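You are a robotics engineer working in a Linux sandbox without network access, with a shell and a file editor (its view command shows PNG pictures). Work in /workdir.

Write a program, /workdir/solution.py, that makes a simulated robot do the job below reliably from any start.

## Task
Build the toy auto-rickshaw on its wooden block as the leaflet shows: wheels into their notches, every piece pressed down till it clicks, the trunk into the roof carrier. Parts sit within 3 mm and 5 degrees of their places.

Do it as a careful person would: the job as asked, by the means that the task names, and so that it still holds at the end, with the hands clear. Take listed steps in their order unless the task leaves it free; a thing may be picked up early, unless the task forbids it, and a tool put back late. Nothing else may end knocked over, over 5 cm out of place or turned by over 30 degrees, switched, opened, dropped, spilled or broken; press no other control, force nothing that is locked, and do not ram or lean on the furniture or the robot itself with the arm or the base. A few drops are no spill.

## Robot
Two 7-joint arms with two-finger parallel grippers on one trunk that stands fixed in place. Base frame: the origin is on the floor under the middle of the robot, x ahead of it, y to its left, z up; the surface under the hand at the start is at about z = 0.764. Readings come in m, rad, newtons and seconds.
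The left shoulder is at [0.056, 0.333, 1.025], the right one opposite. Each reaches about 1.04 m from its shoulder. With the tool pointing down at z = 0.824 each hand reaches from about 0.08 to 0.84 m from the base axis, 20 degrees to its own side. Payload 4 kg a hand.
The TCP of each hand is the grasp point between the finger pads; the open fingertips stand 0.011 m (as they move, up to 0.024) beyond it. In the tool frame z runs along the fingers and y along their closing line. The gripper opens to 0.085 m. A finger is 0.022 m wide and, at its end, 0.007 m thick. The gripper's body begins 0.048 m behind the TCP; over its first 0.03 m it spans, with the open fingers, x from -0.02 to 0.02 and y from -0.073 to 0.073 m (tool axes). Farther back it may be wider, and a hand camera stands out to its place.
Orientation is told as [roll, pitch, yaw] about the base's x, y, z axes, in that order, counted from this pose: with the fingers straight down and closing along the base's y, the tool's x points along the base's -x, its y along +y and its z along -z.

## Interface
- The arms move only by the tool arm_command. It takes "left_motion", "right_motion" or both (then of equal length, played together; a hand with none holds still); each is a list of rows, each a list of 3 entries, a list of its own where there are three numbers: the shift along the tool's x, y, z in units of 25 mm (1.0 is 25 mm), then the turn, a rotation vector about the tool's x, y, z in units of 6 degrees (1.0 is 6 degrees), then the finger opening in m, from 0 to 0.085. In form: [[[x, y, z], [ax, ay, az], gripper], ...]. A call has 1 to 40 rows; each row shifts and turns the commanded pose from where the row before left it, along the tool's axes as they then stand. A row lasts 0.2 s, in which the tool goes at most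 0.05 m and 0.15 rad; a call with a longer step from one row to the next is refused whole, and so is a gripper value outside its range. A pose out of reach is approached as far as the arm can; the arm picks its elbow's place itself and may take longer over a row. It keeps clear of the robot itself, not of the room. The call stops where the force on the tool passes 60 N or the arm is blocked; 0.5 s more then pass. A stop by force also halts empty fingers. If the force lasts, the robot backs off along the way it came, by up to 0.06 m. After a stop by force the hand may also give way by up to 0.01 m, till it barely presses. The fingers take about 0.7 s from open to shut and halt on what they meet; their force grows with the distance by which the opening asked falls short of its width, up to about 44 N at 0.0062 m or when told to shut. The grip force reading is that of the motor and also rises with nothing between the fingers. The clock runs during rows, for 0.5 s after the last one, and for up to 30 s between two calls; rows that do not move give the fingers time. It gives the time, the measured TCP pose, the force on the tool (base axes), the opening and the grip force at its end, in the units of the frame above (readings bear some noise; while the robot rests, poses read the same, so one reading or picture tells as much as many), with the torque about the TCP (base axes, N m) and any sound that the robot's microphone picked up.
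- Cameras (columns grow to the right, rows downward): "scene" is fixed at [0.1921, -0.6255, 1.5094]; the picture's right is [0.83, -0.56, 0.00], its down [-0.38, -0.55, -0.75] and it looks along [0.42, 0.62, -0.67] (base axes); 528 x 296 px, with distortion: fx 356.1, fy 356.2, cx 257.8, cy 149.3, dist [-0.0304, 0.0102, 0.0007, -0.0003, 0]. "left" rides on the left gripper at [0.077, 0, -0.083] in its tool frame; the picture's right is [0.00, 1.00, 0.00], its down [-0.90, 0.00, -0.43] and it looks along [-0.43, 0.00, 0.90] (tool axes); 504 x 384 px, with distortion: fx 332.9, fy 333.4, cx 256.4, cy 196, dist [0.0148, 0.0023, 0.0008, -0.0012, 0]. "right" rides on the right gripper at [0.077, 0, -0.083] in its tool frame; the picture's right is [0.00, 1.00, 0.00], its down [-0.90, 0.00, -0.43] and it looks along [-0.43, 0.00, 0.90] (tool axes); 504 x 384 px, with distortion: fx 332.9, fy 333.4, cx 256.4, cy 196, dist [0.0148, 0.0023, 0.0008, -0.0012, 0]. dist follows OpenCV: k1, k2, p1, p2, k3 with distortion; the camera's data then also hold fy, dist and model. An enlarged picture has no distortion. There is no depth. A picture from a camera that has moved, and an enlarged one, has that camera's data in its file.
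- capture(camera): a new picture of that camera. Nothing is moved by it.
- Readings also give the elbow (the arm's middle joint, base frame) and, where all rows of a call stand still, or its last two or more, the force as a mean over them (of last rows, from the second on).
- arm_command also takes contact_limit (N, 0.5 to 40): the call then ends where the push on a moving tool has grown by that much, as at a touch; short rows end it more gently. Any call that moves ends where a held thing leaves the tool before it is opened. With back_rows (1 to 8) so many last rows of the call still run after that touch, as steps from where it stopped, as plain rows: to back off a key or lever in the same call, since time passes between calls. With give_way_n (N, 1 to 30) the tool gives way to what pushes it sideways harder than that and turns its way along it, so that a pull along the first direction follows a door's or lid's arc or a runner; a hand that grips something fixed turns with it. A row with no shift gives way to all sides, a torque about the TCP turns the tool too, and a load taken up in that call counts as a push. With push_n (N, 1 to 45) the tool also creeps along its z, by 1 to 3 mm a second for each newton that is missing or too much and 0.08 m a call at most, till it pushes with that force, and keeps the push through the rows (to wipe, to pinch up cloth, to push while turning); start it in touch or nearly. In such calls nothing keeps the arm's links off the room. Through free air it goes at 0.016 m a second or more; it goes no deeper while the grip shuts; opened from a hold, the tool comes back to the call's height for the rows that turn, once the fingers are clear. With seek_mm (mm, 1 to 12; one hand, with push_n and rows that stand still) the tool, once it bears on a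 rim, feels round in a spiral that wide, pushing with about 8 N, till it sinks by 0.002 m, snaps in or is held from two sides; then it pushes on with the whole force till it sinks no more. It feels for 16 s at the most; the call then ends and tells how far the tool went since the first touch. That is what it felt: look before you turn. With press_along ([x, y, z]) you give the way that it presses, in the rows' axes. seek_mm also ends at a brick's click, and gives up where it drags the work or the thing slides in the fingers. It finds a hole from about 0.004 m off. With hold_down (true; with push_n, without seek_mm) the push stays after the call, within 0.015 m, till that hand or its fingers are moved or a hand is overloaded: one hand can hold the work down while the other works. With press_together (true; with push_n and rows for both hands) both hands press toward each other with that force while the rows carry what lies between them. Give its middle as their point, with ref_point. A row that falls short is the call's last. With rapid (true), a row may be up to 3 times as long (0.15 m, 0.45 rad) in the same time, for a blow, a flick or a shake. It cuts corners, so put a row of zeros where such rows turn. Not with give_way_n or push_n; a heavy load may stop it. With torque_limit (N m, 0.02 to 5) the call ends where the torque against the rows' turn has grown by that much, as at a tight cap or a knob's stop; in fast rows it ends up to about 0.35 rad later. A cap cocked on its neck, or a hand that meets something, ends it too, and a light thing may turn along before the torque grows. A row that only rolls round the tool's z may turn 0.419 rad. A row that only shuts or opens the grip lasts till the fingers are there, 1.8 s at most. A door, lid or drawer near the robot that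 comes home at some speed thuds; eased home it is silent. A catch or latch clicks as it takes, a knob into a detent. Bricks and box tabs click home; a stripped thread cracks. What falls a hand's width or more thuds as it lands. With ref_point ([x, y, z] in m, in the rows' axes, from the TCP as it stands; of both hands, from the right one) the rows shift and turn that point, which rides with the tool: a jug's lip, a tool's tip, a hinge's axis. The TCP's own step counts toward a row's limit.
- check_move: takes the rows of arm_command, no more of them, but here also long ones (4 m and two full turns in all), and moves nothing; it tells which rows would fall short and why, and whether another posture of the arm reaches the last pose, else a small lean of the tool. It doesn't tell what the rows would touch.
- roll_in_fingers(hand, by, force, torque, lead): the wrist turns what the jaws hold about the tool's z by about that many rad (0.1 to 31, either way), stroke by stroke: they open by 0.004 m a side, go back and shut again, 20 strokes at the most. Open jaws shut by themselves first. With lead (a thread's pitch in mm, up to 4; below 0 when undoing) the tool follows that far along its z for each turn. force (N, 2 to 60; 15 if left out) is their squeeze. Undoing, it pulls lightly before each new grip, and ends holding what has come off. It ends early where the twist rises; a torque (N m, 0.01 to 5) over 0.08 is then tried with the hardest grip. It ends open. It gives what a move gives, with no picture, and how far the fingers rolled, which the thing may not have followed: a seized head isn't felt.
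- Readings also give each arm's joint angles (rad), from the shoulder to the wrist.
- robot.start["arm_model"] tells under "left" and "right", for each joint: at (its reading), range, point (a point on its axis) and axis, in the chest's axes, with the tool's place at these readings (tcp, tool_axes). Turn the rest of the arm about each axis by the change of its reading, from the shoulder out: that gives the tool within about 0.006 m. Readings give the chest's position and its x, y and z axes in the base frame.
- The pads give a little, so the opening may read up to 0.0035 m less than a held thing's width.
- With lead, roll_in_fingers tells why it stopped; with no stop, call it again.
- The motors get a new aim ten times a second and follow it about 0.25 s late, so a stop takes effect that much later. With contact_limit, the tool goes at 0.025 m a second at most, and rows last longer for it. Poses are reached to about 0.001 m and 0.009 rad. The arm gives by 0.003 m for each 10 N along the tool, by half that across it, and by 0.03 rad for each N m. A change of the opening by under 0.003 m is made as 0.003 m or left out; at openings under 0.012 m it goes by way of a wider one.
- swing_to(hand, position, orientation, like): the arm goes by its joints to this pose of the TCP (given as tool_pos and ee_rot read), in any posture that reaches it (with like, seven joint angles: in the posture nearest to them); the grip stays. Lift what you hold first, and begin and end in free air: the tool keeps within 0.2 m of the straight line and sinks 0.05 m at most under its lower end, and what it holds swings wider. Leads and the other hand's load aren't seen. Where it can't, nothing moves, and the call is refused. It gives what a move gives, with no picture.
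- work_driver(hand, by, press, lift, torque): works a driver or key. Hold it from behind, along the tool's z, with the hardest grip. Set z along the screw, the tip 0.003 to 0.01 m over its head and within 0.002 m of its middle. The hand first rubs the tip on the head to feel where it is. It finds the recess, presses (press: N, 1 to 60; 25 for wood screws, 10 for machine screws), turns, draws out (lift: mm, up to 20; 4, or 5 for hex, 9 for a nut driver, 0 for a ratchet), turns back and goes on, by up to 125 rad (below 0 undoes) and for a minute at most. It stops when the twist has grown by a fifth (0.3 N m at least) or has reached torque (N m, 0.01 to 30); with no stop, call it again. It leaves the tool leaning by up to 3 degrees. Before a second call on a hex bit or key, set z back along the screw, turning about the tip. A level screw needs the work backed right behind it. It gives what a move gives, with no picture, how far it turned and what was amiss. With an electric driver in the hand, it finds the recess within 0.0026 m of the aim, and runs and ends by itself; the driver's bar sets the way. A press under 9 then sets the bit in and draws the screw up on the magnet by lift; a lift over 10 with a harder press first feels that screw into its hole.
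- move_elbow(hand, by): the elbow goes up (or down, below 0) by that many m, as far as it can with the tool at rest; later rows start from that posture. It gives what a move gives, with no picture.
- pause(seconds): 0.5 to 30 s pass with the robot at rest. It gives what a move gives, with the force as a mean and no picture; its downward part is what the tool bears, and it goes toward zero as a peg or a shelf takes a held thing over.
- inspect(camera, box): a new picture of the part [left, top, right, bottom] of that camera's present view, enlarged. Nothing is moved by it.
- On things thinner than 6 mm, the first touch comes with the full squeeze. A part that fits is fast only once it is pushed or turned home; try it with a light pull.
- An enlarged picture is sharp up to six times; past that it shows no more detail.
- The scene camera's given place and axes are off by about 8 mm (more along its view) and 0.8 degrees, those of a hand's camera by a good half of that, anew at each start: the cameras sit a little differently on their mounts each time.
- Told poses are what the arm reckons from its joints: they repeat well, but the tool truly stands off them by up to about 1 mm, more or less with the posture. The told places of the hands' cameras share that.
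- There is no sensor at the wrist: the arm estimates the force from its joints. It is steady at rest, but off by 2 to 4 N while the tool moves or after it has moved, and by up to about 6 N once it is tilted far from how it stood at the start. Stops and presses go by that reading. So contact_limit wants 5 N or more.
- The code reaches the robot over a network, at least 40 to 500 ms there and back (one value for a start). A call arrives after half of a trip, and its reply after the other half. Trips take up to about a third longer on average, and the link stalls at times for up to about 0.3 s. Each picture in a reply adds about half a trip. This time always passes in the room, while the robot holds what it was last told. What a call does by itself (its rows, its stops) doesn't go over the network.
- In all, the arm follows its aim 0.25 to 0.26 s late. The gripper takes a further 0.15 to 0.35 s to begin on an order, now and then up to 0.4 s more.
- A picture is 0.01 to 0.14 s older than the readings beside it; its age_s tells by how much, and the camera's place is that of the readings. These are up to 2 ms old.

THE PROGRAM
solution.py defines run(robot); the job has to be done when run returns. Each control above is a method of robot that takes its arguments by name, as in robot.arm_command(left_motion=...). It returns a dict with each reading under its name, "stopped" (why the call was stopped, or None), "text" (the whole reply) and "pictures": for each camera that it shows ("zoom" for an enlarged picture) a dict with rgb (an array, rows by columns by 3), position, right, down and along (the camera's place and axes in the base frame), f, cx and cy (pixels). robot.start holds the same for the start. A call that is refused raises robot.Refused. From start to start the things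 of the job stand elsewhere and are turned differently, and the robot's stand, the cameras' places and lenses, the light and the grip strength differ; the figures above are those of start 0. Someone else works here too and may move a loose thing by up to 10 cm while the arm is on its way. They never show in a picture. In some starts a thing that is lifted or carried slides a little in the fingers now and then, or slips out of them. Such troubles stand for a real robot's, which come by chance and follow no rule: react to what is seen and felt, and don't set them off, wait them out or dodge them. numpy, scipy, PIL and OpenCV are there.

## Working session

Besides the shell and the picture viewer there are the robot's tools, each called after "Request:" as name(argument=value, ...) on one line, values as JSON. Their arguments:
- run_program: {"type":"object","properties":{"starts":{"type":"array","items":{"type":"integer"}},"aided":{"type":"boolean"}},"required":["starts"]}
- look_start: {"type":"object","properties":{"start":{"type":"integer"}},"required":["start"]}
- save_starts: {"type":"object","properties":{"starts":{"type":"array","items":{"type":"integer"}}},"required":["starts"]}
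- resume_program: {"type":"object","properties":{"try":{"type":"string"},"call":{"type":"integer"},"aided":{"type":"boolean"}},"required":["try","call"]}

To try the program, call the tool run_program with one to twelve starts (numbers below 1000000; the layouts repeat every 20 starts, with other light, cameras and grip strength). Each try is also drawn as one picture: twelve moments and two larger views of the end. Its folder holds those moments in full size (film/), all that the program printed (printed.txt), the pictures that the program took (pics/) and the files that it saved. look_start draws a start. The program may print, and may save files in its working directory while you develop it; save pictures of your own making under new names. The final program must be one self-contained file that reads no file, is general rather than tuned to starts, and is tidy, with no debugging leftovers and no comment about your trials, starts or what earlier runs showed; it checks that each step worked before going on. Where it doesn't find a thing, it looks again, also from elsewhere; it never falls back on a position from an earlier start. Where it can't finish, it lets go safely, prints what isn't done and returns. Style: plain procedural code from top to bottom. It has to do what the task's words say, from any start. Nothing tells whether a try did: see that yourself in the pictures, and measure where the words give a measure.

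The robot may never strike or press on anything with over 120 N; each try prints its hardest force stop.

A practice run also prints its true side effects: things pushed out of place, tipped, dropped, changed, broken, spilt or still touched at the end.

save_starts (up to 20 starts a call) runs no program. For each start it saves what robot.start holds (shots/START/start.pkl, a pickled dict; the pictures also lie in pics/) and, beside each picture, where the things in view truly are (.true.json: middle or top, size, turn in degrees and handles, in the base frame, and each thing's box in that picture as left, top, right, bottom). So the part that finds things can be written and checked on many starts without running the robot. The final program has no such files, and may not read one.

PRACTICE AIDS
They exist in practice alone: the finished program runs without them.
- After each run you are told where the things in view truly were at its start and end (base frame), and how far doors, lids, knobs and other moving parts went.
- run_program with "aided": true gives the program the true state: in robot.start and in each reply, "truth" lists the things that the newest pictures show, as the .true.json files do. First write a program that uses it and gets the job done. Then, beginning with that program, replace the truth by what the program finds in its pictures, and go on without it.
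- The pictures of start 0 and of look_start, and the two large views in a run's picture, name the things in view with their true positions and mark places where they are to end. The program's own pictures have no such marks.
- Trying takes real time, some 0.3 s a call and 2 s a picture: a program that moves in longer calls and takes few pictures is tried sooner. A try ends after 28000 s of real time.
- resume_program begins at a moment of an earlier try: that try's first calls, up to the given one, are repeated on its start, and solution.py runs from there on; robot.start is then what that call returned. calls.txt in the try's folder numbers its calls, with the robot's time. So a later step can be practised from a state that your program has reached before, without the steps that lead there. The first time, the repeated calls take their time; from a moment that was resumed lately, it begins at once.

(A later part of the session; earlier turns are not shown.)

View /workdir/pics/s0_scene.png

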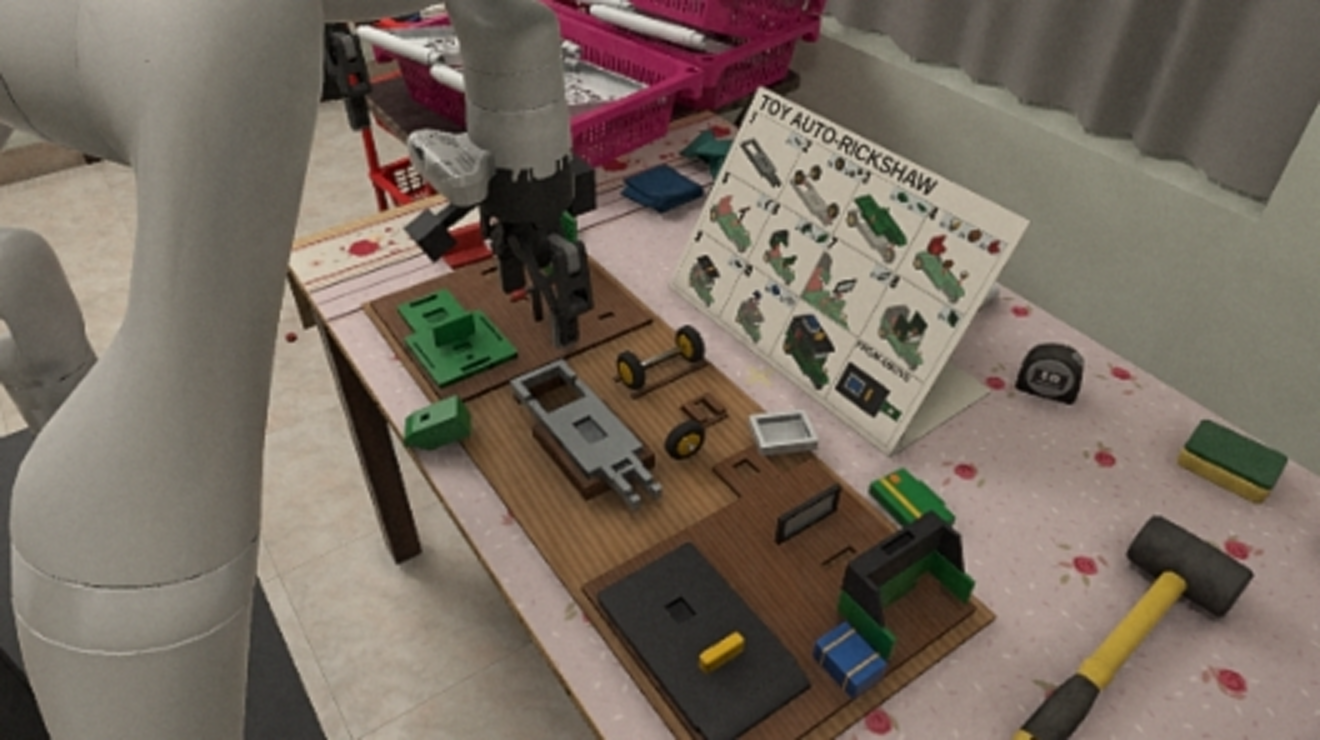

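```bash
cd /workdir; python3 -V; python3 -c "
import numpy,scipy,cv2,PIL;print(numpy.__version__,scipy.__version__,cv2.__version__,PIL.__version__)"; pip list 2>/dev/null | head -40; which gcc g++ cc
cat > base0.py <<'E'
import numpy as np, cv2, pickle, json
from scipy.spatial.transform import Rotation as Rot
R0=np.diag([-1.,1.,-1.])
def pose(r,h):
    return np.array(r[h+'_tool_pos']), Rot.from_euler('xyz',r[h+'_ee_rot']).as_matrix()@R0
def ori(roll=0,pitch=0,yaw=0):
    return Rot.from_euler('xyz',[roll,pitch,yaw],degrees=True).as_matrix()@R0
def rows_to(p0,Ra,p1,Rb,g,step=0.045,ang=0.14):
    rv=Rot.from_matrix(Ra.T@Rb).as_rotvec()
    n=max(1,int(np.ceil(max(np.linalg.norm(p1-p0)/step,np.linalg.norm(rv)/ang))))
    rows=[];R=Ra
    for i in range(n):
        d=R.T@((p1-p0)/n)
        rows.append([list(d/0.025),list(np.degrees(rv/n)/6),g])
        R=R@Rot.from_rotvec(rv/n).as_matrix()
    return rows
class B:
    def __init__(s,robot):
        s.robot=robot; s.r=robot.start; s.g={'left':0.085,'right':0.085}; s.pics={}
    def move(s,h,p,R=None,g=None,step=0.045,**kw):
        p0,Ra=pose(s.r,h)
        if R is None: R=Ra
        if g is not None: s.g[h]=g
        rows=rows_to(p0,Ra,np.array(p,float),R,s.g[h],step)
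        while rows:
            s.r=s.robot.arm_command(**{h+'_motion':rows[:40]},**kw); rows=rows[40:]
        p2,R2=pose(s.r,h)
        print(h,'move err',np.round((p2-p)*1000,1),np.round(np.degrees(Rot.from_matrix(R2@R.T).as_rotvec()),2),s.r['stopped'],'t',s.r['clock'])
        return s.r
    def zoom(s,cam,box,name):
        r=s.robot.inspect(camera=cam,box=[int(b) for b in box]); p=r['pictures']['zoom']; s.pics[name]=p; p['reading']={k:v for k,v in s.r.items() if k not in('pictures','text','arm_model')}
        return p
    def cap(s,cam,name):
        r=s.robot.capture(camera=cam); p=r['pictures'][cam]; s.pics[name]=p; p['reading']={k:v for k,v in s.r.items() if k not in('pictures','text','arm_model')}
        return p
    def save(s): pickle.dump(s.pics,open('pics.pkl','wb'))
E
cat base0.py > solution.py; cat >> solution.py <<'E'
def run(robot):
    b=B(robot)
    print(robot.start.get('truth'))
    r=b.move('left',[0.45,0.40,1.1],ori())
    print(r['text'], list(r['pictures']))
    r=b.move('right',[0.62,0.0,0.99],ori(0,-35,0))
    print(r['text'], list(r['pictures']))
    b.cap('right','a')
    p=b.zoom('right',[0,0,504,384],'z0'); print({k:(v.shape if k=='rgb' else v) for k,v in p.items()})
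    p=b.zoom('right',[100,50,400,300],'z1'); print({k:(v.shape if k=='rgb' else v) for k,v in p.items()})
    p=b.zoom('right',[200,100,284,164],'z2'); print({k:(v.shape if k=='rgb' else v) for k,v in p.items()})
    p=b.zoom('right',[200,100,400,164],'z3'); print({k:(v.shape if k=='rgb' else v) for k,v in p.items()})
    p=b.zoom('scene',[260,30,420,190],'z4'); print({k:(v.shape if k=='rgb' else v) for k,v in p.items()})
    b.save()
E
```

```text
Python 3.13.15
2.3.5 1.16.1 4.12.0 12.3.0which: no gcc in (/usr/local/sbin:/usr/local/bin:/usr/sbin:/usr/bin:/sbin:/bin)
which: no g++ in (/usr/local/sbin:/usr/local/bin:/usr/sbin:/usr/bin:/sbin:/bin)
which: no cc in (/usr/local/sbin:/usr/local/bin:/usr/sbin:/usr/bin:/sbin:/bin)
```

Request:
run_program(starts=[0], aided=true)

```text
start 0: the program ran to its end; ended at 4 s after 8 calls; force stops 0; side effects: none; picture: runs/003_start0/film.png
truly, at the start (base frame, m): rear axle middle [0.685, 0.071, 0.797], turned -90.0 degrees; front wheel middle [0.624, -0.064, 0.797], turned -4.0 degrees; toy trunk middle [0.585, -0.37, 0.793], turned -90.0 degrees; toy floor middle [0.49, 0.28, 0.798], turned -90.0 degrees; front mudguard middle [0.402, 0.128, 0.783], turned 154.0 degrees; toy headlamp middle [0.605, 0.189, 0.789], turned -90.0 degrees; passenger seat middle [0.596, 0.456, 0.789], turned 85.0 degrees; driver seat middle [0.761, 0.44, 0.78], turned 49.0 degrees; toy handlebar middle [0.605, 0.245, 0.806], turned -90.0 degrees; front cowl middle [0.788, -0.264, 0.772], turned 14.0 degrees; toy windscreen middle [0.665, -0.225, 0.796], turned -90.0 degrees; rear shell middle [0.665, -0.359, 0.821], turned -90.0 degrees; grille door middle [0.71, 0.36, 0.817], turned -90.0 degrees; grille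 door middle [0.67, 0.36, 0.817], turned -90.0 degrees; toy canopy middle [0.49, -0.273, 0.792], turned -90.0 degrees; roof carrier middle [0.732, -0.109, 0.783], turned 156.0 degrees
truly, at the end (base frame, m): rear axle middle [0.685, 0.071, 0.797], turned -90.0 degrees; front wheel middle [0.624, -0.064, 0.797], turned -4.0 degrees; toy trunk middle [0.585, -0.37, 0.793], turned -90.0 degrees; toy floor middle [0.49, 0.28, 0.798], turned -90.0 degrees; front mudguard middle [0.402, 0.128, 0.783], turned 154.0 degrees; toy headlamp middle [0.605, 0.189, 0.789], turned -90.0 degrees; passenger seat middle [0.596, 0.456, 0.789], turned 85.0 degrees; driver seat middle [0.761, 0.44, 0.78], turned 49.0 degrees; toy handlebar middle [0.605, 0.245, 0.806], turned -90.0 degrees; front cowl middle [0.788, -0.264, 0.772], turned 14.0 degrees; toy windscreen middle [0.665, -0.225, 0.796], turned -90.0 degrees; rear shell middle [0.665, -0.359, 0.821], turned -90.0 degrees; grille door middle [0.71, 0.36, 0.817], turned -90.0 degrees; grille door middle [0.67, 0.36, 0.817], turned -90.0 degrees; toy canopy middle [0.49, -0.273, 0.792], turned -90.0 degrees; roof carrier middle [0.732, -0.109, 0.783], turned 156.0 degrees
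38], "right joints allow a turn about the tool's z of": [6.283, -1.222], 'chest position': [-0.0001, 0.0001, 1.0247], 'chest axes': [[1.0, 0.0001, 0.0], [-0.0001, 1.0, 0.0], [0.0, 0.0, 1.0]], 'truth': [{'name': 'rear axle', 'centre': [0.685, 0.071, 0.797], 'size': [0.05, 0.106, 0.05], 'yaw': -90.0, 'tilt': 3, 'foot_top_z': [0.771, 0.823]}, {'name': 'front wheel', 'centre': [0.624, -0.064, 0.797], 'size': [0.05, 0.034, 0.05], 'yaw': -4.0, 'tilt': 0, 'foot_top_z': [0.772, 0.822]}, {'name': 'toy trunk', 'centre': [0.585, -0.37, 0.793], 'size': [0.054, 0.038, 0.026], 'yaw': -90.0, 'tilt': 0, 'foot_top_z': [0.78, 0.806]}, {'name': 'toy floor', 'centre': [0.49, 0.28, 0.798], 'size': [0.18, 0.11, 0.051], 'yaw': -90.0, 'tilt': 0, 'foot_top_z': [0.773, 0.824]}, {'name': 'front mudguard', 'centre': [0.402, 0.128, 0.783], 'size': [0.078, 0.036, 0.043], 'yaw': 154.0, 'tilt': 20, 'foot_top_z': [0.749, 0.817]}, {'name': 'toy headlamp', 'centre': [0.605, 0.189, 0.789], 'size': [0.023, 0.022, 0.032], 'yaw': -90.0, 'tilt': 0, 'foot_top_z': [0.773, 0.805]}, {'name': 'passenger seat', 'centre': [0.596, 0.456, 0.789], 'size': [0.042, 0.068, 0.063], 'yaw': 85.0, 'tilt': 80, 'foot_top_z': [0.763, 0.815]}, {'name': 'driver seat', 'centre': [0.761, 0.44, 0.78], 'size': [0.024, 0.034, 0.031], 'yaw': 49.0, 'tilt': 90, 'foot_top_z': [0.764, 0.796]}, {'name': 'toy handlebar', 'centre': [0.605, 0.245, 0.806], 'size': [0.011, 0.066, 0.065], 'yaw': -90.0, 'tilt': 0, 'foot_top_z': [0.773, 0.838]}, {'name': 'front cowl', 'centre': [0.788, -0.264, 0.772], 'size': [0.017, 0.084, 0.056], 'yaw': 14.0, 'tilt': 90, 'foot_top_z': [0.764, 0.781]}, {'name': 'toy windscreen', 'centre': [0.665, -0.225, 0.796], 'size': [0.006, 0.082, 0.047], 'yaw': -90.0, 'tilt': 0, 'foot_top_z': [0.773, 0.82]}, {'name': 'rear shell',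 'centre': [0.665, -0.359, 0.821], 'size': [0.067, 0.11, 0.096], 'yaw': -90.0, 'tilt': 0, 'foot_top_z': [0.773, 0.869]}, {'name': 'grille door', 'centre': [0.71, 0.36, 0.817], 'size': [0.086, 0.006, 0.088], 'yaw': -90.0, 'tilt': 0, 'foot_top_z': [0.773, 0.861]}, {'name': 'grille door', 'centre': [0.67, 0.36, 0.817], 'size': [0.086, 0.006, 0.088], 'yaw': -90.0, 'tilt': 0, 'foot_top_z': [0.773, 0.861]}, {'name': 'toy canopy', 'centre': [0.49, -0.273, 0.792], 'size': [0.189, 0.114, 0.039], 'yaw': -90.0, 'tilt': 0, 'foot_top_z': [0.773, 0.812]}, {'name': 'roof carrier', 'centre': [0.732, -0.109, 0.783], 'size': [0.068, 0.054, 0.021], 'yaw': 156.0, 'tilt': 1, 'foot_top_z': [0.771, 0.794]}]}}
```

```bash
cd /workdir; ls -R runs/003_start0; cat runs/003_start0/calls.txt; cut -c1-700 runs/003_start0/printed.txt | tail -n +2
```

```text
runs/003_start0:
calls.txt
film
film.png
pics
pics.pkl
printed.txt
solution.py

runs/003_start0/film:
00_0s.png
01_0s.png
02_0s.png
03_0s.png
04_0s.png
05_0s.png
06_4s.png
07_4s.png
08_4s.png
09_4s.png
10_4s.png
11_4s.png

runs/003_start0/pics:
000_left.json
000_left.png
000_right.json
000_right.png
000_scene.json
000_scene.png
003_right.json
003_right.png
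004_zoom.json
004_zoom.png
005_zoom.json
005_zoom.png
006_zoom.json
006_zoom.png
007_zoom.json
007_zoom.png
008_zoom.json
008_zoom.png
1 1.0 s arm_command
2 2.8 s arm_command
3 3.0 s capture
4 3.2 s inspect
5 3.4 s inspect
6 3.6 s inspect
7 3.8 s inspect
8 4.0 s inspect
left move err [-0.1  1.2 -0.3] [-0.29  0.    0.  ] None t 1.0
clock: 1.0
left_tool_pos: [0.4499, 0.4012, 1.0997]
left_ee_rot: [-0.005, 0.0, 0.0]
left_wrist_force: [-0.5, 0.4, -0.6]
left_moment: [-0.14, -0.14, 0.12]
left_gripper_width: 0.0851
left_grip_force: 0.2
left_joint angles: [-1.031, 0.684, -1.658, 1.433, 0.688, 1.73, 2.621]
left_elbow: [0.1841, 0.5602, 1.355]
right_tool_pos: [0.4533, -0.0738, 1.0664]
right_ee_rot: [0.0, -0.003, -0.002]
right_wrist_force: [1.0, -0.5, 0.3]
right_moment: [0.12, 0.13, -0.01]
right_gripper_width: 0.0851
right_grip_force: 0.0
right_joint angles: [0.34, 0.41, -0.372, 1.304, 0.148, 1.452, 2.438]
right_elbow: [0.2182, -0.2802, 1.412]
left joints allow a turn about the tool's z of: [0.698, -6.283]
chest position: [-0.0001, 0.0001, 1.0247]
chest axes: [[1.0, 0.0, 0.0], [0.0, 1.0, 0.0], [0.0, 0.0, 1.0]] []
right move err [ 0.  -0.1  0. ] [-0.09  0.16 -0.18] None t 2.8
clock: 2.8
left_tool_pos: [0.4499, 0.4003, 1.1]
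left_ee_rot: [0.0, -0.002, 0.0]
left_wrist_force: [0.4, 0.1, -0.8]
left_moment: [-0.04, 0.09, 0.11]
left_gripper_width: 0.0851
left_grip_force: 0.1
left_joint angles: [-1.028, 0.682, -1.656, 1.435, 0.689, 1.73, 2.618]
left_elbow: [0.1839, 0.559, 1.356]
right_tool_pos: [0.62, -0.0001, 0.99]
right_ee_rot: [-0.002, -0.608, -0.002]
right_wrist_force: [0.3, -1.8, 1.3]
right_moment: [0.0, 0.39, 0.22]
right_gripper_width: 0.0851
right_grip_force: 0.0
right_joint angles: [0.618, 0.569, -0.148, 1.457, 0.709, 0.768, 1.981]
right_elbow: [0.2469, -0.204, 1.38]
right joints allow a turn about the tool's z of: [6.283, -1.222]
chest position: [-0.0001, 0.0001, 1.0247]
chest axes: [[1.0, 0.0001, 0.0], [-0.0001, 1.0, 0.0], [0.0, 0.0, 1.0]] []
{'position': array([ 5.1010e-01, -9.0000e-04,  1.0146e+00]), 'right': array([1.9e-03, 1.0e+00, 5.0e-04]), 'down': array([ 0.4932, -0.0013,  0.87  ]), 'along': array([ 0.87  , -0.0013, -0.4932]), 'f': 334.0, 'cx': 255.6, 'cy': 195.5, 'age_s': 0.032, 'rgb': (383, 504, 3), 'reading': {'stopped': None, 'clock': 2.8, 'left_tool_pos': [0.4499, 0.4003, 1.1], 'left_ee_rot': [0.0, -0.002, 0.0], 'left_wrist_force': [0.4, 0.1, -0.8], 'left_moment': [-0.04, 0.09, 0.11], 'left_gripper_width': 0.0851, 'left_grip_force': 0.1, 'left_joint angles': [-1.028, 0.682, -1.656, 1.435, 0.689, 1.73, 2.618], 'left_elbow': [0.1839, 0.559, 1.356], 'right_tool_pos': [0.62, -0.0001, 0.99], 'right_ee_rot': [-0.002, -0.608
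{'position': array([ 5.1010e-01, -9.0000e-04,  1.0146e+00]), 'right': array([1.8e-03, 1.0e+00, 7.0e-04]), 'down': array([ 0.493 , -0.0015,  0.87  ]), 'along': array([ 0.87  , -0.0012, -0.493 ]), 'f': 511.5, 'cx': 261.3, 'cy': 223.4, 'age_s': 0.041, 'rgb': (383, 504, 3), 'reading': {'stopped': None, 'clock': 2.8, 'left_tool_pos': [0.4499, 0.4003, 1.1], 'left_ee_rot': [0.0, -0.002, 0.0], 'left_wrist_force': [0.4, 0.1, -0.8], 'left_moment': [-0.04, 0.09, 0.11], 'left_gripper_width': 0.0851, 'left_grip_force': 0.1, 'left_joint angles': [-1.028, 0.682, -1.656, 1.435, 0.689, 1.73, 2.618], 'left_elbow': [0.1839, 0.559, 1.356], 'right_tool_pos': [0.62, -0.0001, 0.99], 'right_ee_rot': [-0.002, -0.608
{'position': array([ 5.1010e-01, -9.0000e-04,  1.0147e+00]), 'right': array([1.8e-03, 1.0e+00, 9.0e-04]), 'down': array([ 0.493 , -0.0017,  0.8701]), 'along': array([ 0.8701, -0.0012, -0.493 ]), 'f': 1995.1, 'cx': 338.1, 'cy': 574.1, 'age_s': 0.05, 'rgb': (383, 504, 3), 'reading': {'stopped': None, 'clock': 2.8, 'left_tool_pos': [0.4499, 0.4003, 1.1], 'left_ee_rot': [0.0, -0.002, 0.0], 'left_wrist_force': [0.4, 0.1, -0.8], 'left_moment': [-0.04, 0.09, 0.11], 'left_gripper_width': 0.0851, 'left_grip_force': 0.1, 'left_joint angles': [-1.028, 0.682, -1.656, 1.435, 0.689, 1.73, 2.618], 'left_elbow': [0.1839, 0.559, 1.356], 'right_tool_pos': [0.62, -0.0001, 0.99], 'right_ee_rot': [-0.002, -0.608
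{'position': array([ 5.1010e-01, -9.0000e-04,  1.0147e+00]), 'right': array([1.8e-03, 1.0e+00, 9.0e-04]), 'down': array([ 0.4929, -0.0017,  0.8701]), 'along': array([ 0.8701, -0.0011, -0.4929]), 'f': 839.9, 'cx': 142.2, 'cy': 352.5, 'age_s': 0.036, 'rgb': (383, 504, 3), 'reading': {'stopped': None, 'clock': 2.8, 'left_tool_pos': [0.4499, 0.4003, 1.1], 'left_ee_rot': [0.0, -0.002, 0.0], 'left_wrist_force': [0.4, 0.1, -0.8], 'left_moment': [-0.04, 0.09, 0.11], 'left_gripper_width': 0.0851, 'left_grip_force': 0.1, 'left_joint angles': [-1.028, 0.682, -1.656, 1.435, 0.689, 1.73, 2.618], 'left_elbow': [0.1839, 0.559, 1.356], 'right_tool_pos': [0.62, -0.0001, 0.99], 'right_ee_rot': [-0.002, -0.608
{'position': array([ 0.1921, -0.6255,  1.5094]), 'right': array([ 0.8262, -0.5633,  0.    ]), 'down': array([-0.3752, -0.5503, -0.7459]), 'along': array([ 0.4202,  0.6163, -0.6661]), 'f': 653.6, 'cx': 111.6, 'cy': 221.0, 'age_s': 0.04, 'rgb': (296, 528, 3), 'reading': {'stopped': None, 'clock': 2.8, 'left_tool_pos': [0.4499, 0.4003, 1.1], 'left_ee_rot': [0.0, -0.002, 0.0], 'left_wrist_force': [0.4, 0.1, -0.8], 'left_moment': [-0.04, 0.09, 0.11], 'left_gripper_width': 0.0851, 'left_grip_force': 0.1, 'left_joint angles': [-1.028, 0.682, -1.656, 1.435, 0.689, 1.73, 2.618], 'left_elbow': [0.1839, 0.559, 1.356], 'right_tool_pos': [0.62, -0.0001, 0.99], 'right_ee_rot': [-0.002, -0.608, -0.002], 'r
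```

View /workdir/runs/003_start0/pics/004_zoom.png

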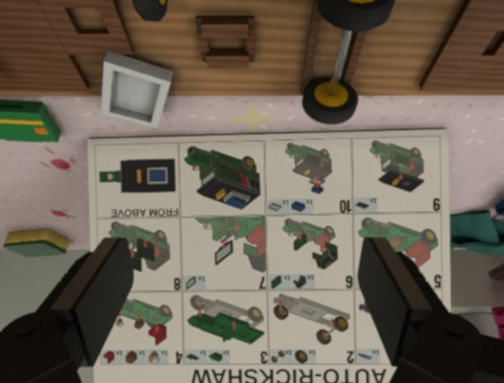

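View /workdir/runs/003_start0/pics/006_zoom.png

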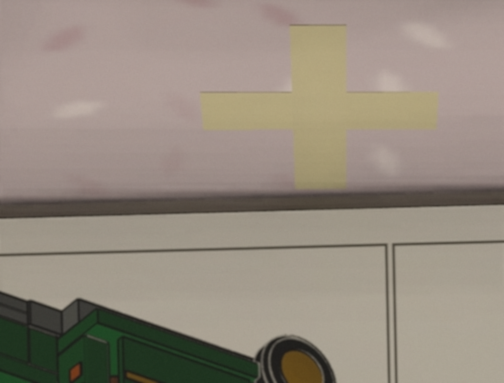

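```bash
cd /workdir; cat base0.py > solution.py; cat >> solution.py <<'E'
def proj(p,X):
    d=np.array(X)-p['position']; z=d@p['along']
    return np.array([p['cx']+p['f']*(d@p['right'])/z,p['cy']+p['f']*(d@p['down'])/z])
def run(robot):
    b=B(robot)
    r=b.move('left',[0.45,0.40,1.1],ori())
    r=b.move('right',[0.66,0.02,1.05],ori(0,-48,0))
    p=b.cap('right','a')
    k=0
    for y in range(10,260,56):
        for x in range(30,470,76):
            b.zoom('right',[x,y,x+84,y+64],f'z{k}'); k+=1
    b.save()
E
```

```text
(no output)
```

Request:
run_program(starts=[0])

```text
start 0: the program ran to its end; ended at 10 s after 33 calls; force stops 0; side effects: none; picture: runs/004_start0/film.png
truly, at the start (base frame, m): rear axle middle [0.685, 0.071, 0.797], turned -90.0 degrees; front wheel middle [0.624, -0.064, 0.797], turned -4.0 degrees; toy trunk middle [0.585, -0.37, 0.793], turned -90.0 degrees; toy floor middle [0.49, 0.28, 0.798], turned -90.0 degrees; front mudguard middle [0.402, 0.128, 0.783], turned 154.0 degrees; toy headlamp middle [0.605, 0.189, 0.789], turned -90.0 degrees; passenger seat middle [0.596, 0.456, 0.789], turned 85.0 degrees; driver seat middle [0.761, 0.44, 0.78], turned 49.0 degrees; toy handlebar middle [0.605, 0.245, 0.806], turned -90.0 degrees; front cowl middle [0.788, -0.264, 0.772], turned 14.0 degrees; toy windscreen middle [0.665, -0.225, 0.796], turned -90.0 degrees; rear shell middle [0.665, -0.359, 0.821], turned -90.0 degrees; grille door middle [0.71, 0.36, 0.817], turned -90.0 degrees; grille door middle [0.67, 0.36, 0.817], turned -90.0 degrees; toy canopy middle [0.49, -0.273, 0.792], turned -90.0 degrees; roof carrier middle [0.732, -0.109, 0.783], turned 156.0 degrees
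truly, at the end (base frame, m): rear axle middle [0.685, 0.071, 0.797], turned -90.0 degrees; front wheel middle [0.624, -0.064, 0.797], turned -4.0 degrees; toy trunk middle [0.585, -0.37, 0.793], turned -90.0 degrees; toy floor middle [0.49, 0.28, 0.798], turned -90.0 degrees; front mudguard middle [0.402, 0.128, 0.783], turned 154.0 degrees; toy headlamp middle [0.605, 0.189, 0.789], turned -90.0 degrees; passenger seat middle [0.596, 0.456, 0.789], turned 85.0 degrees; driver seat middle [0.761, 0.44, 0.78], turned 49.0 degrees; toy handlebar middle [0.605, 0.245, 0.806], turned -90.0 degrees; front cowl middle [0.788, -0.264, 0.772], turned 14.0 degrees; toy windscreen middle [0.665, -0.225, 0.796], turned -90.0 degrees; rear shell middle [0.665, -0.359, 0.821], turned -90.0 degrees; grille door middle [0.71, 0.36, 0.817], turned -90.0 degrees; grille door middle [0.67, 0.36, 0.817], turned -90.0 degrees; toy canopy middle [0.49, -0.273, 0.792], turned -90.0 degrees; roof carrier middle [0.732, -0.109, 0.783], turned 156.0 degrees
left move err [-0.1  1.2 -0.3] [-0.29  0.    0.  ] None t 1.0
right move err [-0.3  0.2 -0.4] [-0.08  0.1   0.2 ] None t 3.0
```

```bash
cd /workdir; cat > stitch.py <<'E'
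import pickle,cv2,numpy as np
P=pickle.load(open('runs/004_start0/pics.pkl','rb'))
a=P['a']; S=6
out=np.zeros((384*S,504*S,3),np.uint8)
def K(p): return np.array([[p['f'],0,p['cx']],[0,p['f'],p['cy']],[0,0,1]])
def Rm(p): return np.array([p['right'],p['down'],p['along']])
K0=np.diag([S,S,1])@K(a)
for k,p in P.items():
    if k=='a': continue
    H=K0@Rm(a)@Rm(p).T@np.linalg.inv(K(p))
    w=cv2.warpPerspective(p['rgb'],H,(504*S,384*S)); m=cv2.warpPerspective(np.ones(p['rgb'].shape[:2],np.uint8),H,(504*S,384*S),flags=0)
    m=cv2.erode(m,np.ones((5,5)))>0
    out[m]=w[m]
out=out[::-1,::-1,::-1]
cv2.imwrite('pics/leaf.png',out); cv2.imwrite('pics/leaf_s.png',cv2.resize(out,None,fx=.4,fy=.4,interpolation=cv2.INTER_AREA))
E
python3 stitch.py
```

```text
(no output)
```

View /workdir/pics/leaf_s.png

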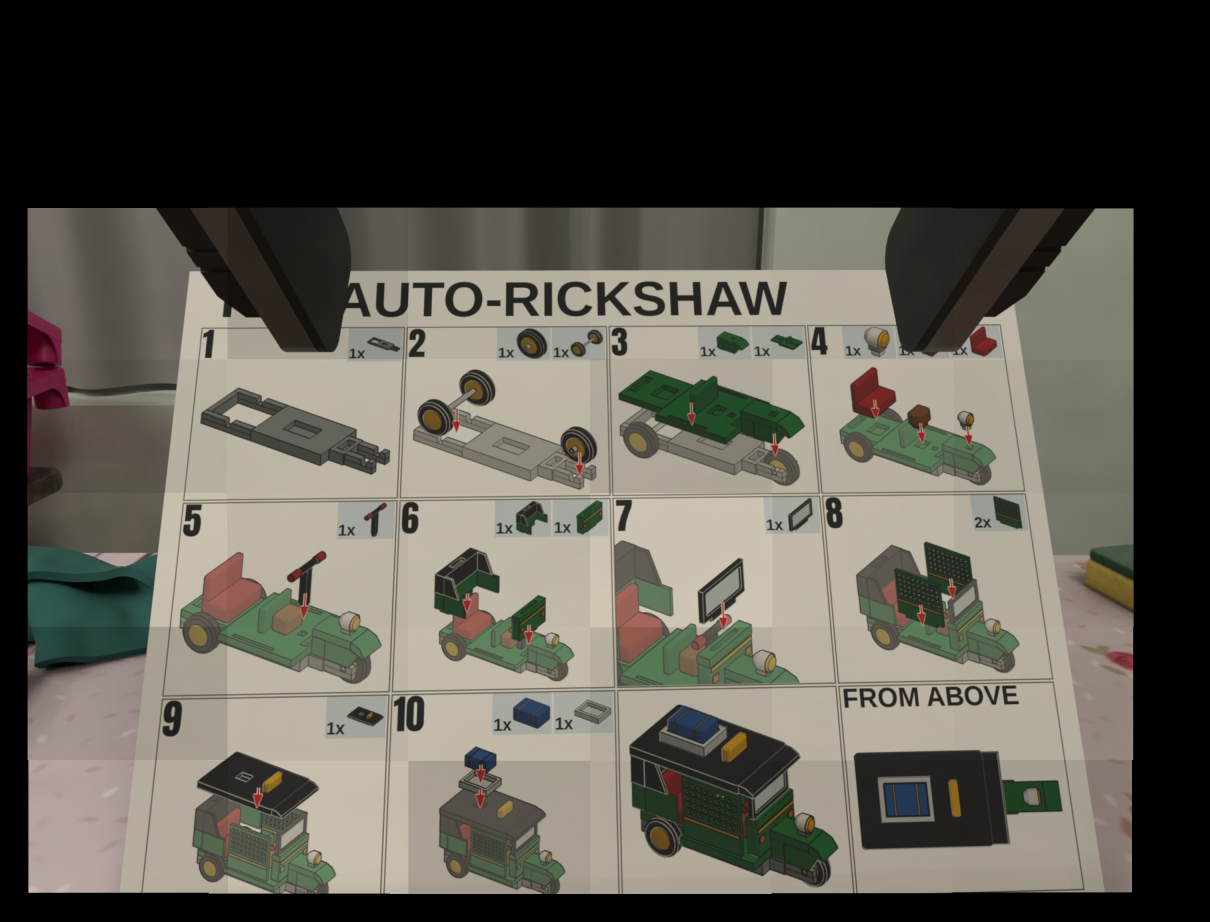

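```bash
cd /workdir; python3 -c "
import cv2,numpy as np
im=cv2.imread('pics/leaf.png')
g=(255*(im/255.)**0.6).astype(np.uint8)
cv2.imwrite('pics/leaf_a.png',cv2.resize(g[800:1260,470:1530],None,fx=1.4,fy=1.4,interpolation=cv2.INTER_CUBIC))
cv2.imwrite('pics/leaf_b.png',cv2.resize(g[800:1260,1520:2600],None,fx=1.4,fy=1.4,interpolation=cv2.INTER_CUBIC))
cv2.imwrite('pics/leaf_c.png',cv2.resize(g[1230:1740,420:1540],None,fx=1.4,fy=1.4,interpolation=cv2.INTER_CUBIC))
cv2.imwrite('pics/leaf_d.png',cv2.resize(g[1700:2230,1520:2720],None,fx=1.3,fy=1.3,interpolation=cv2.INTER_CUBIC))
"
```

```text
(no output)
```

View /workdir/pics/leaf_a.png

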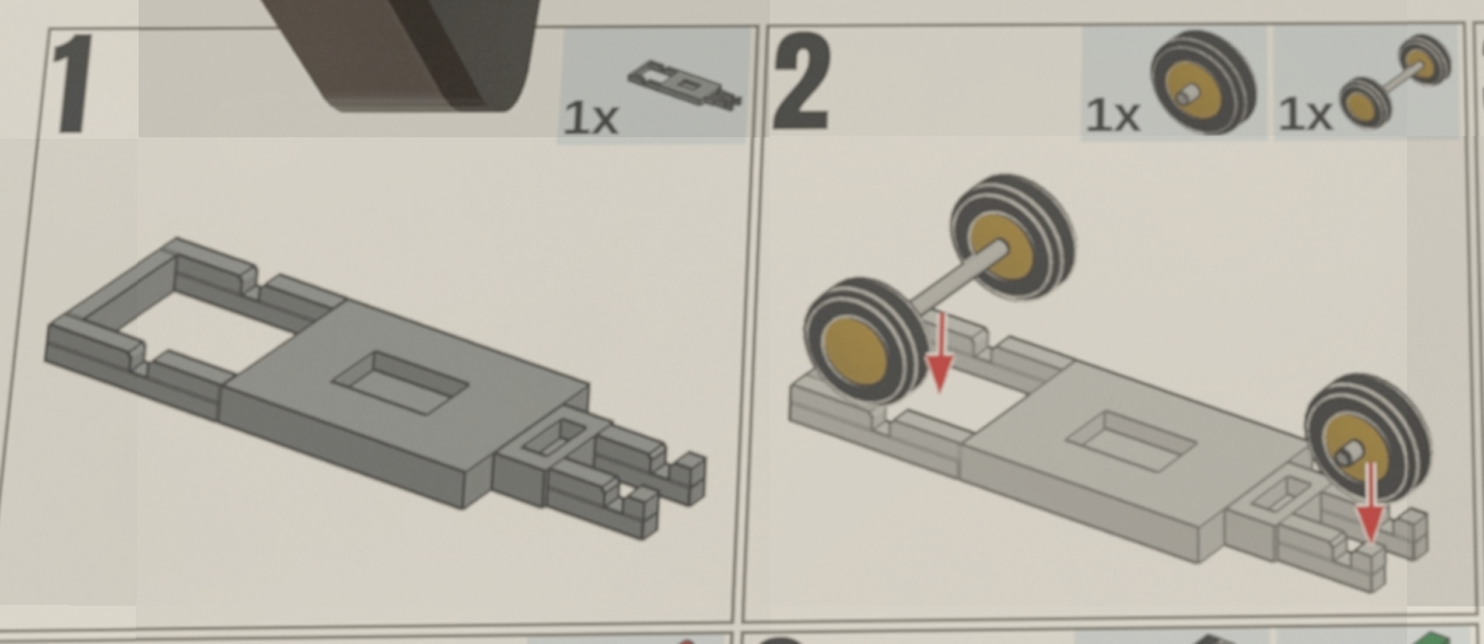

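View /workdir/pics/leaf_b.png

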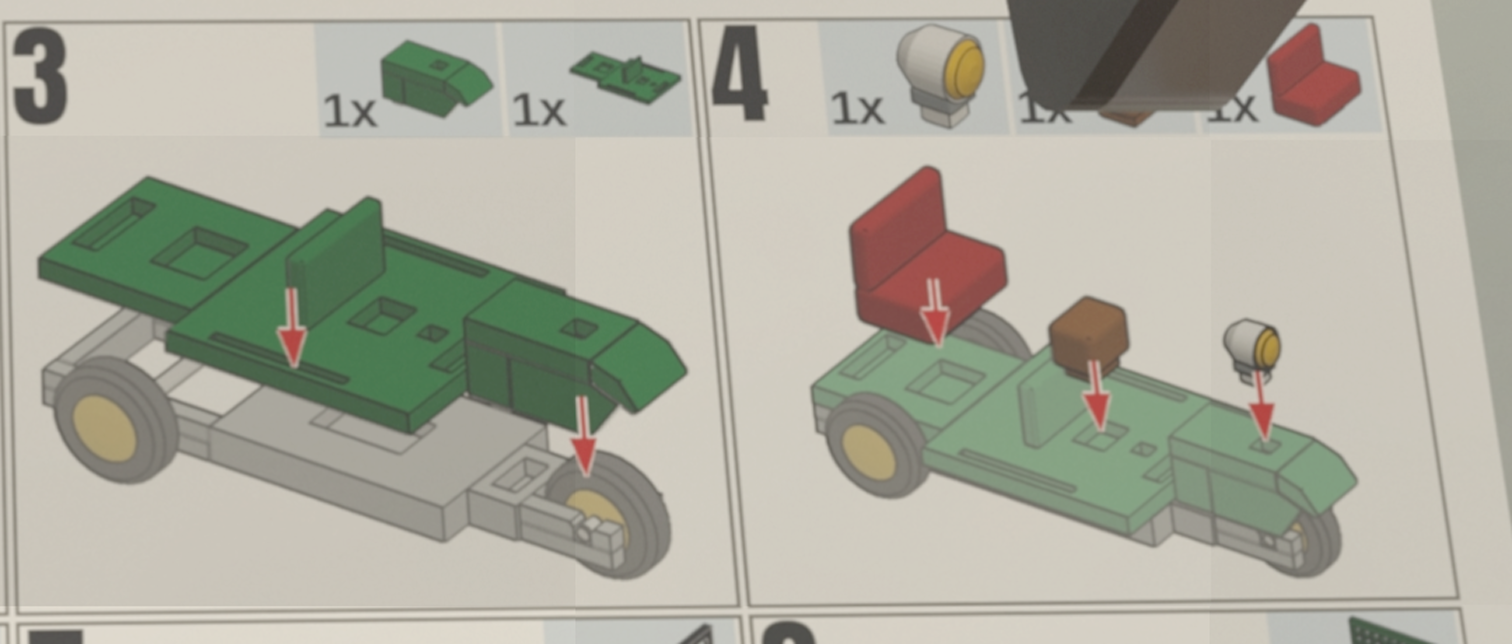

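View /workdir/pics/leaf_c.png

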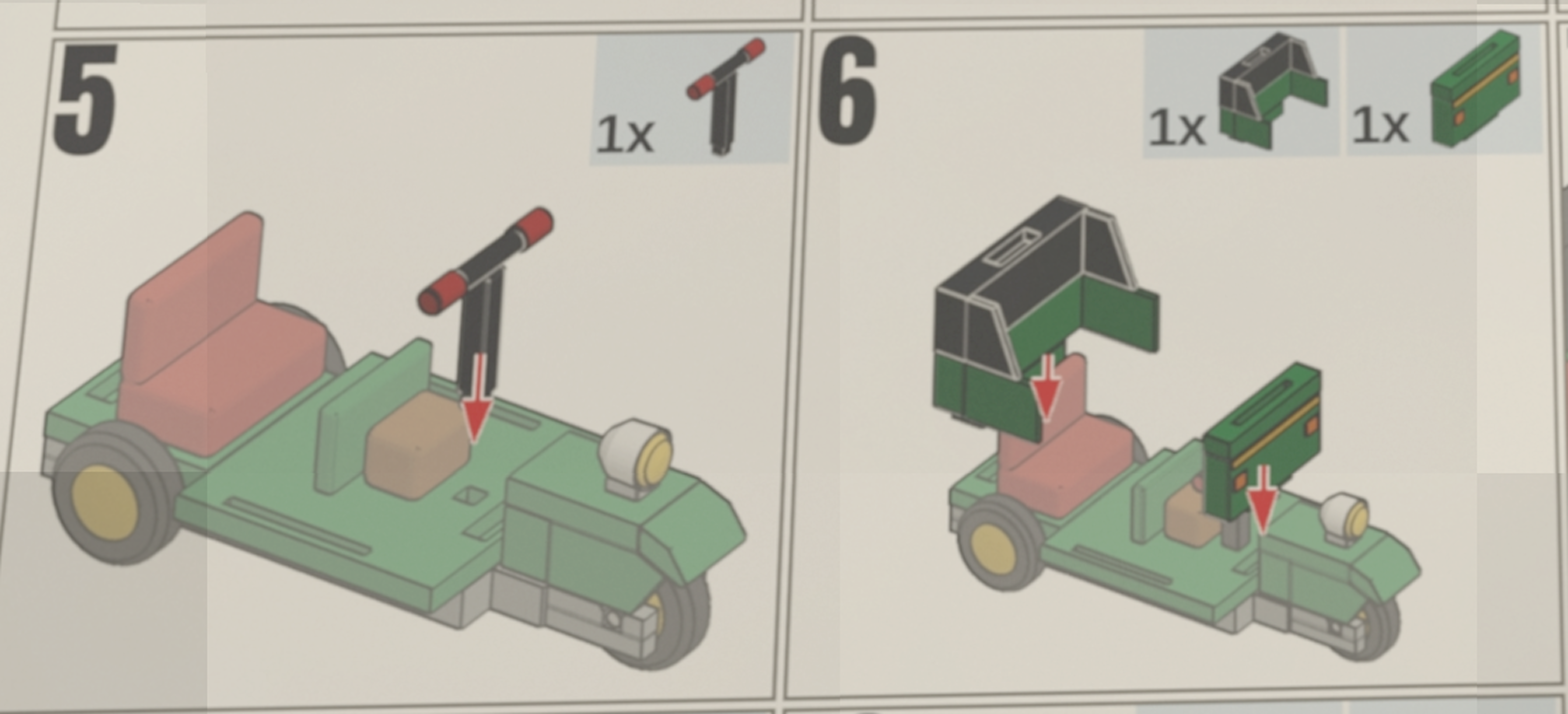

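View /workdir/pics/leaf_d.png

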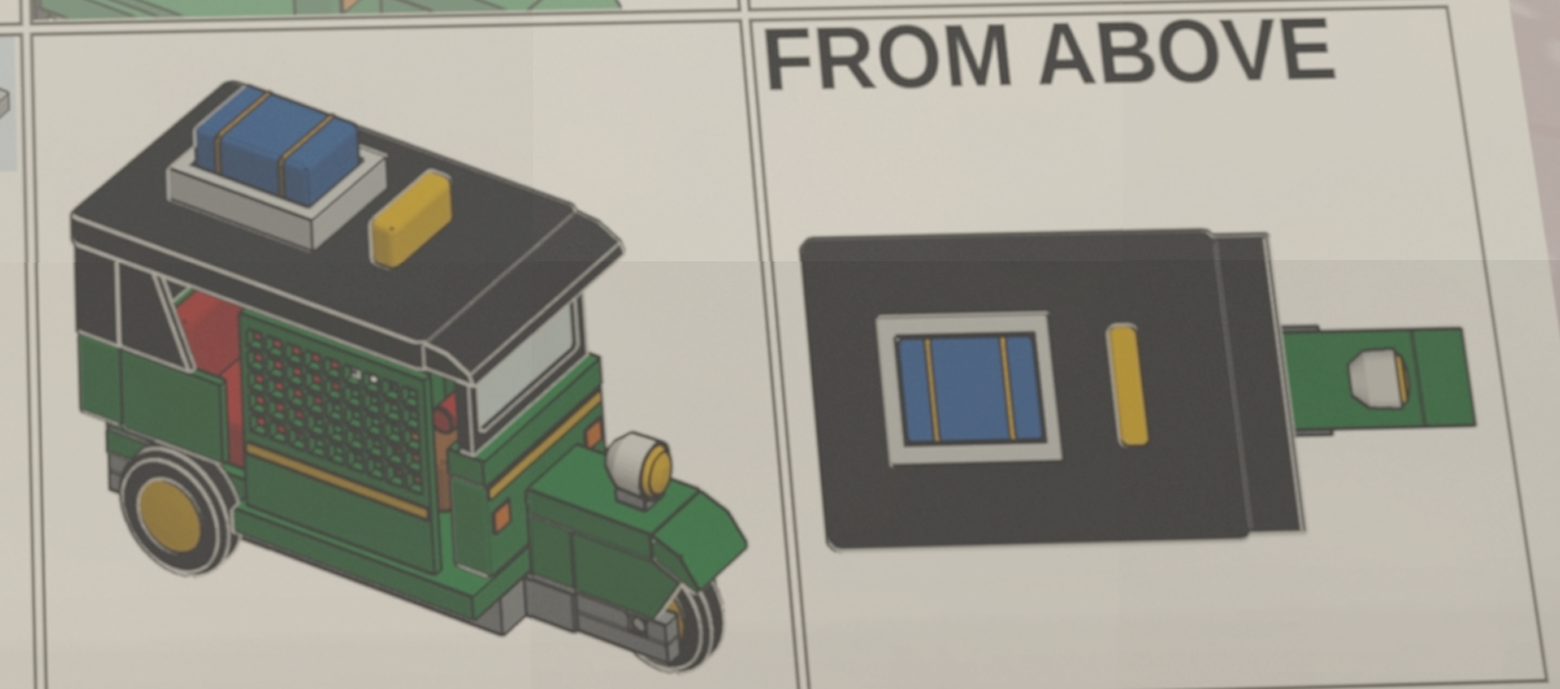

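```bash
cd /workdir
cat > mont.py <<'E'
import pickle,cv2,numpy as np,json,sys
def K(p): return np.array([[p['f'],0,p['cx']],[0,p.get('fy',p['f']),p['cy']],[0,0,1]])
def Rm(p): return np.array([p['right'],p['down'],p['along']])
tiles=[]
for s in map(int,sys.argv[1:]):
    d=pickle.load(open(f'shots/{s}/start.pkl','rb'))
    t={x['name']:x for x in json.load(open(f'shots/{s}/pics/000_scene.true.json'))['things']}
    fx,fy,_=t['toy floor']['centre']; ox,oy=fx-0.49,fy-0.28
    res=0.0016
    xs=np.arange(0.90,0.36,-res)+ox; ys=np.arange(0.60,-0.55,-res)+oy
    X,Y=np.meshgrid(xs,ys,indexing='ij'); P=np.stack([X,Y,np.full_like(X,0.78)],-1)
    out=np.zeros(X.shape+(3,),np.uint8); best=np.full(X.shape,1e9)
    for c in ['scene','left','right']:
        p=d['pictures'][c]; q=(P-p['position'])@Rm(p).T
        u=p['cx']+p['f']*q[...,0]/q[...,2]; v=p['cy']+p['f']*q[...,1]/q[...,2]
        h,w=p['rgb'].shape[:2]; ok=(u>0)&(u<w)&(v>0)&(v<h)
        cost=np.abs(u-w/2)+(1000 if c=='scene' else 0)+(2000*((v>235)&(np.abs(u-256)>110)) if c!='scene' else 0)
        im=cv2.remap(p['rgb'],u.astype('f4'),v.astype('f4'),1)
        m=ok&(cost<best); out[m]=im[m]; best[m]=cost[m]
    out=np.ascontiguousarray(out[:,:,::-1]); cv2.putText(out,str(s),(5,25),0,0.9,(0,255,255),2); tiles.append(out[:337,:718])
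cv2.imwrite('pics/m.png',np.vstack([np.hstack(tiles[i:i+2]) for i in range(0,len(tiles),2)]))
E
python3 mont.py 1 2 3 4 5 6 8 11
```

```text
(no output)
```

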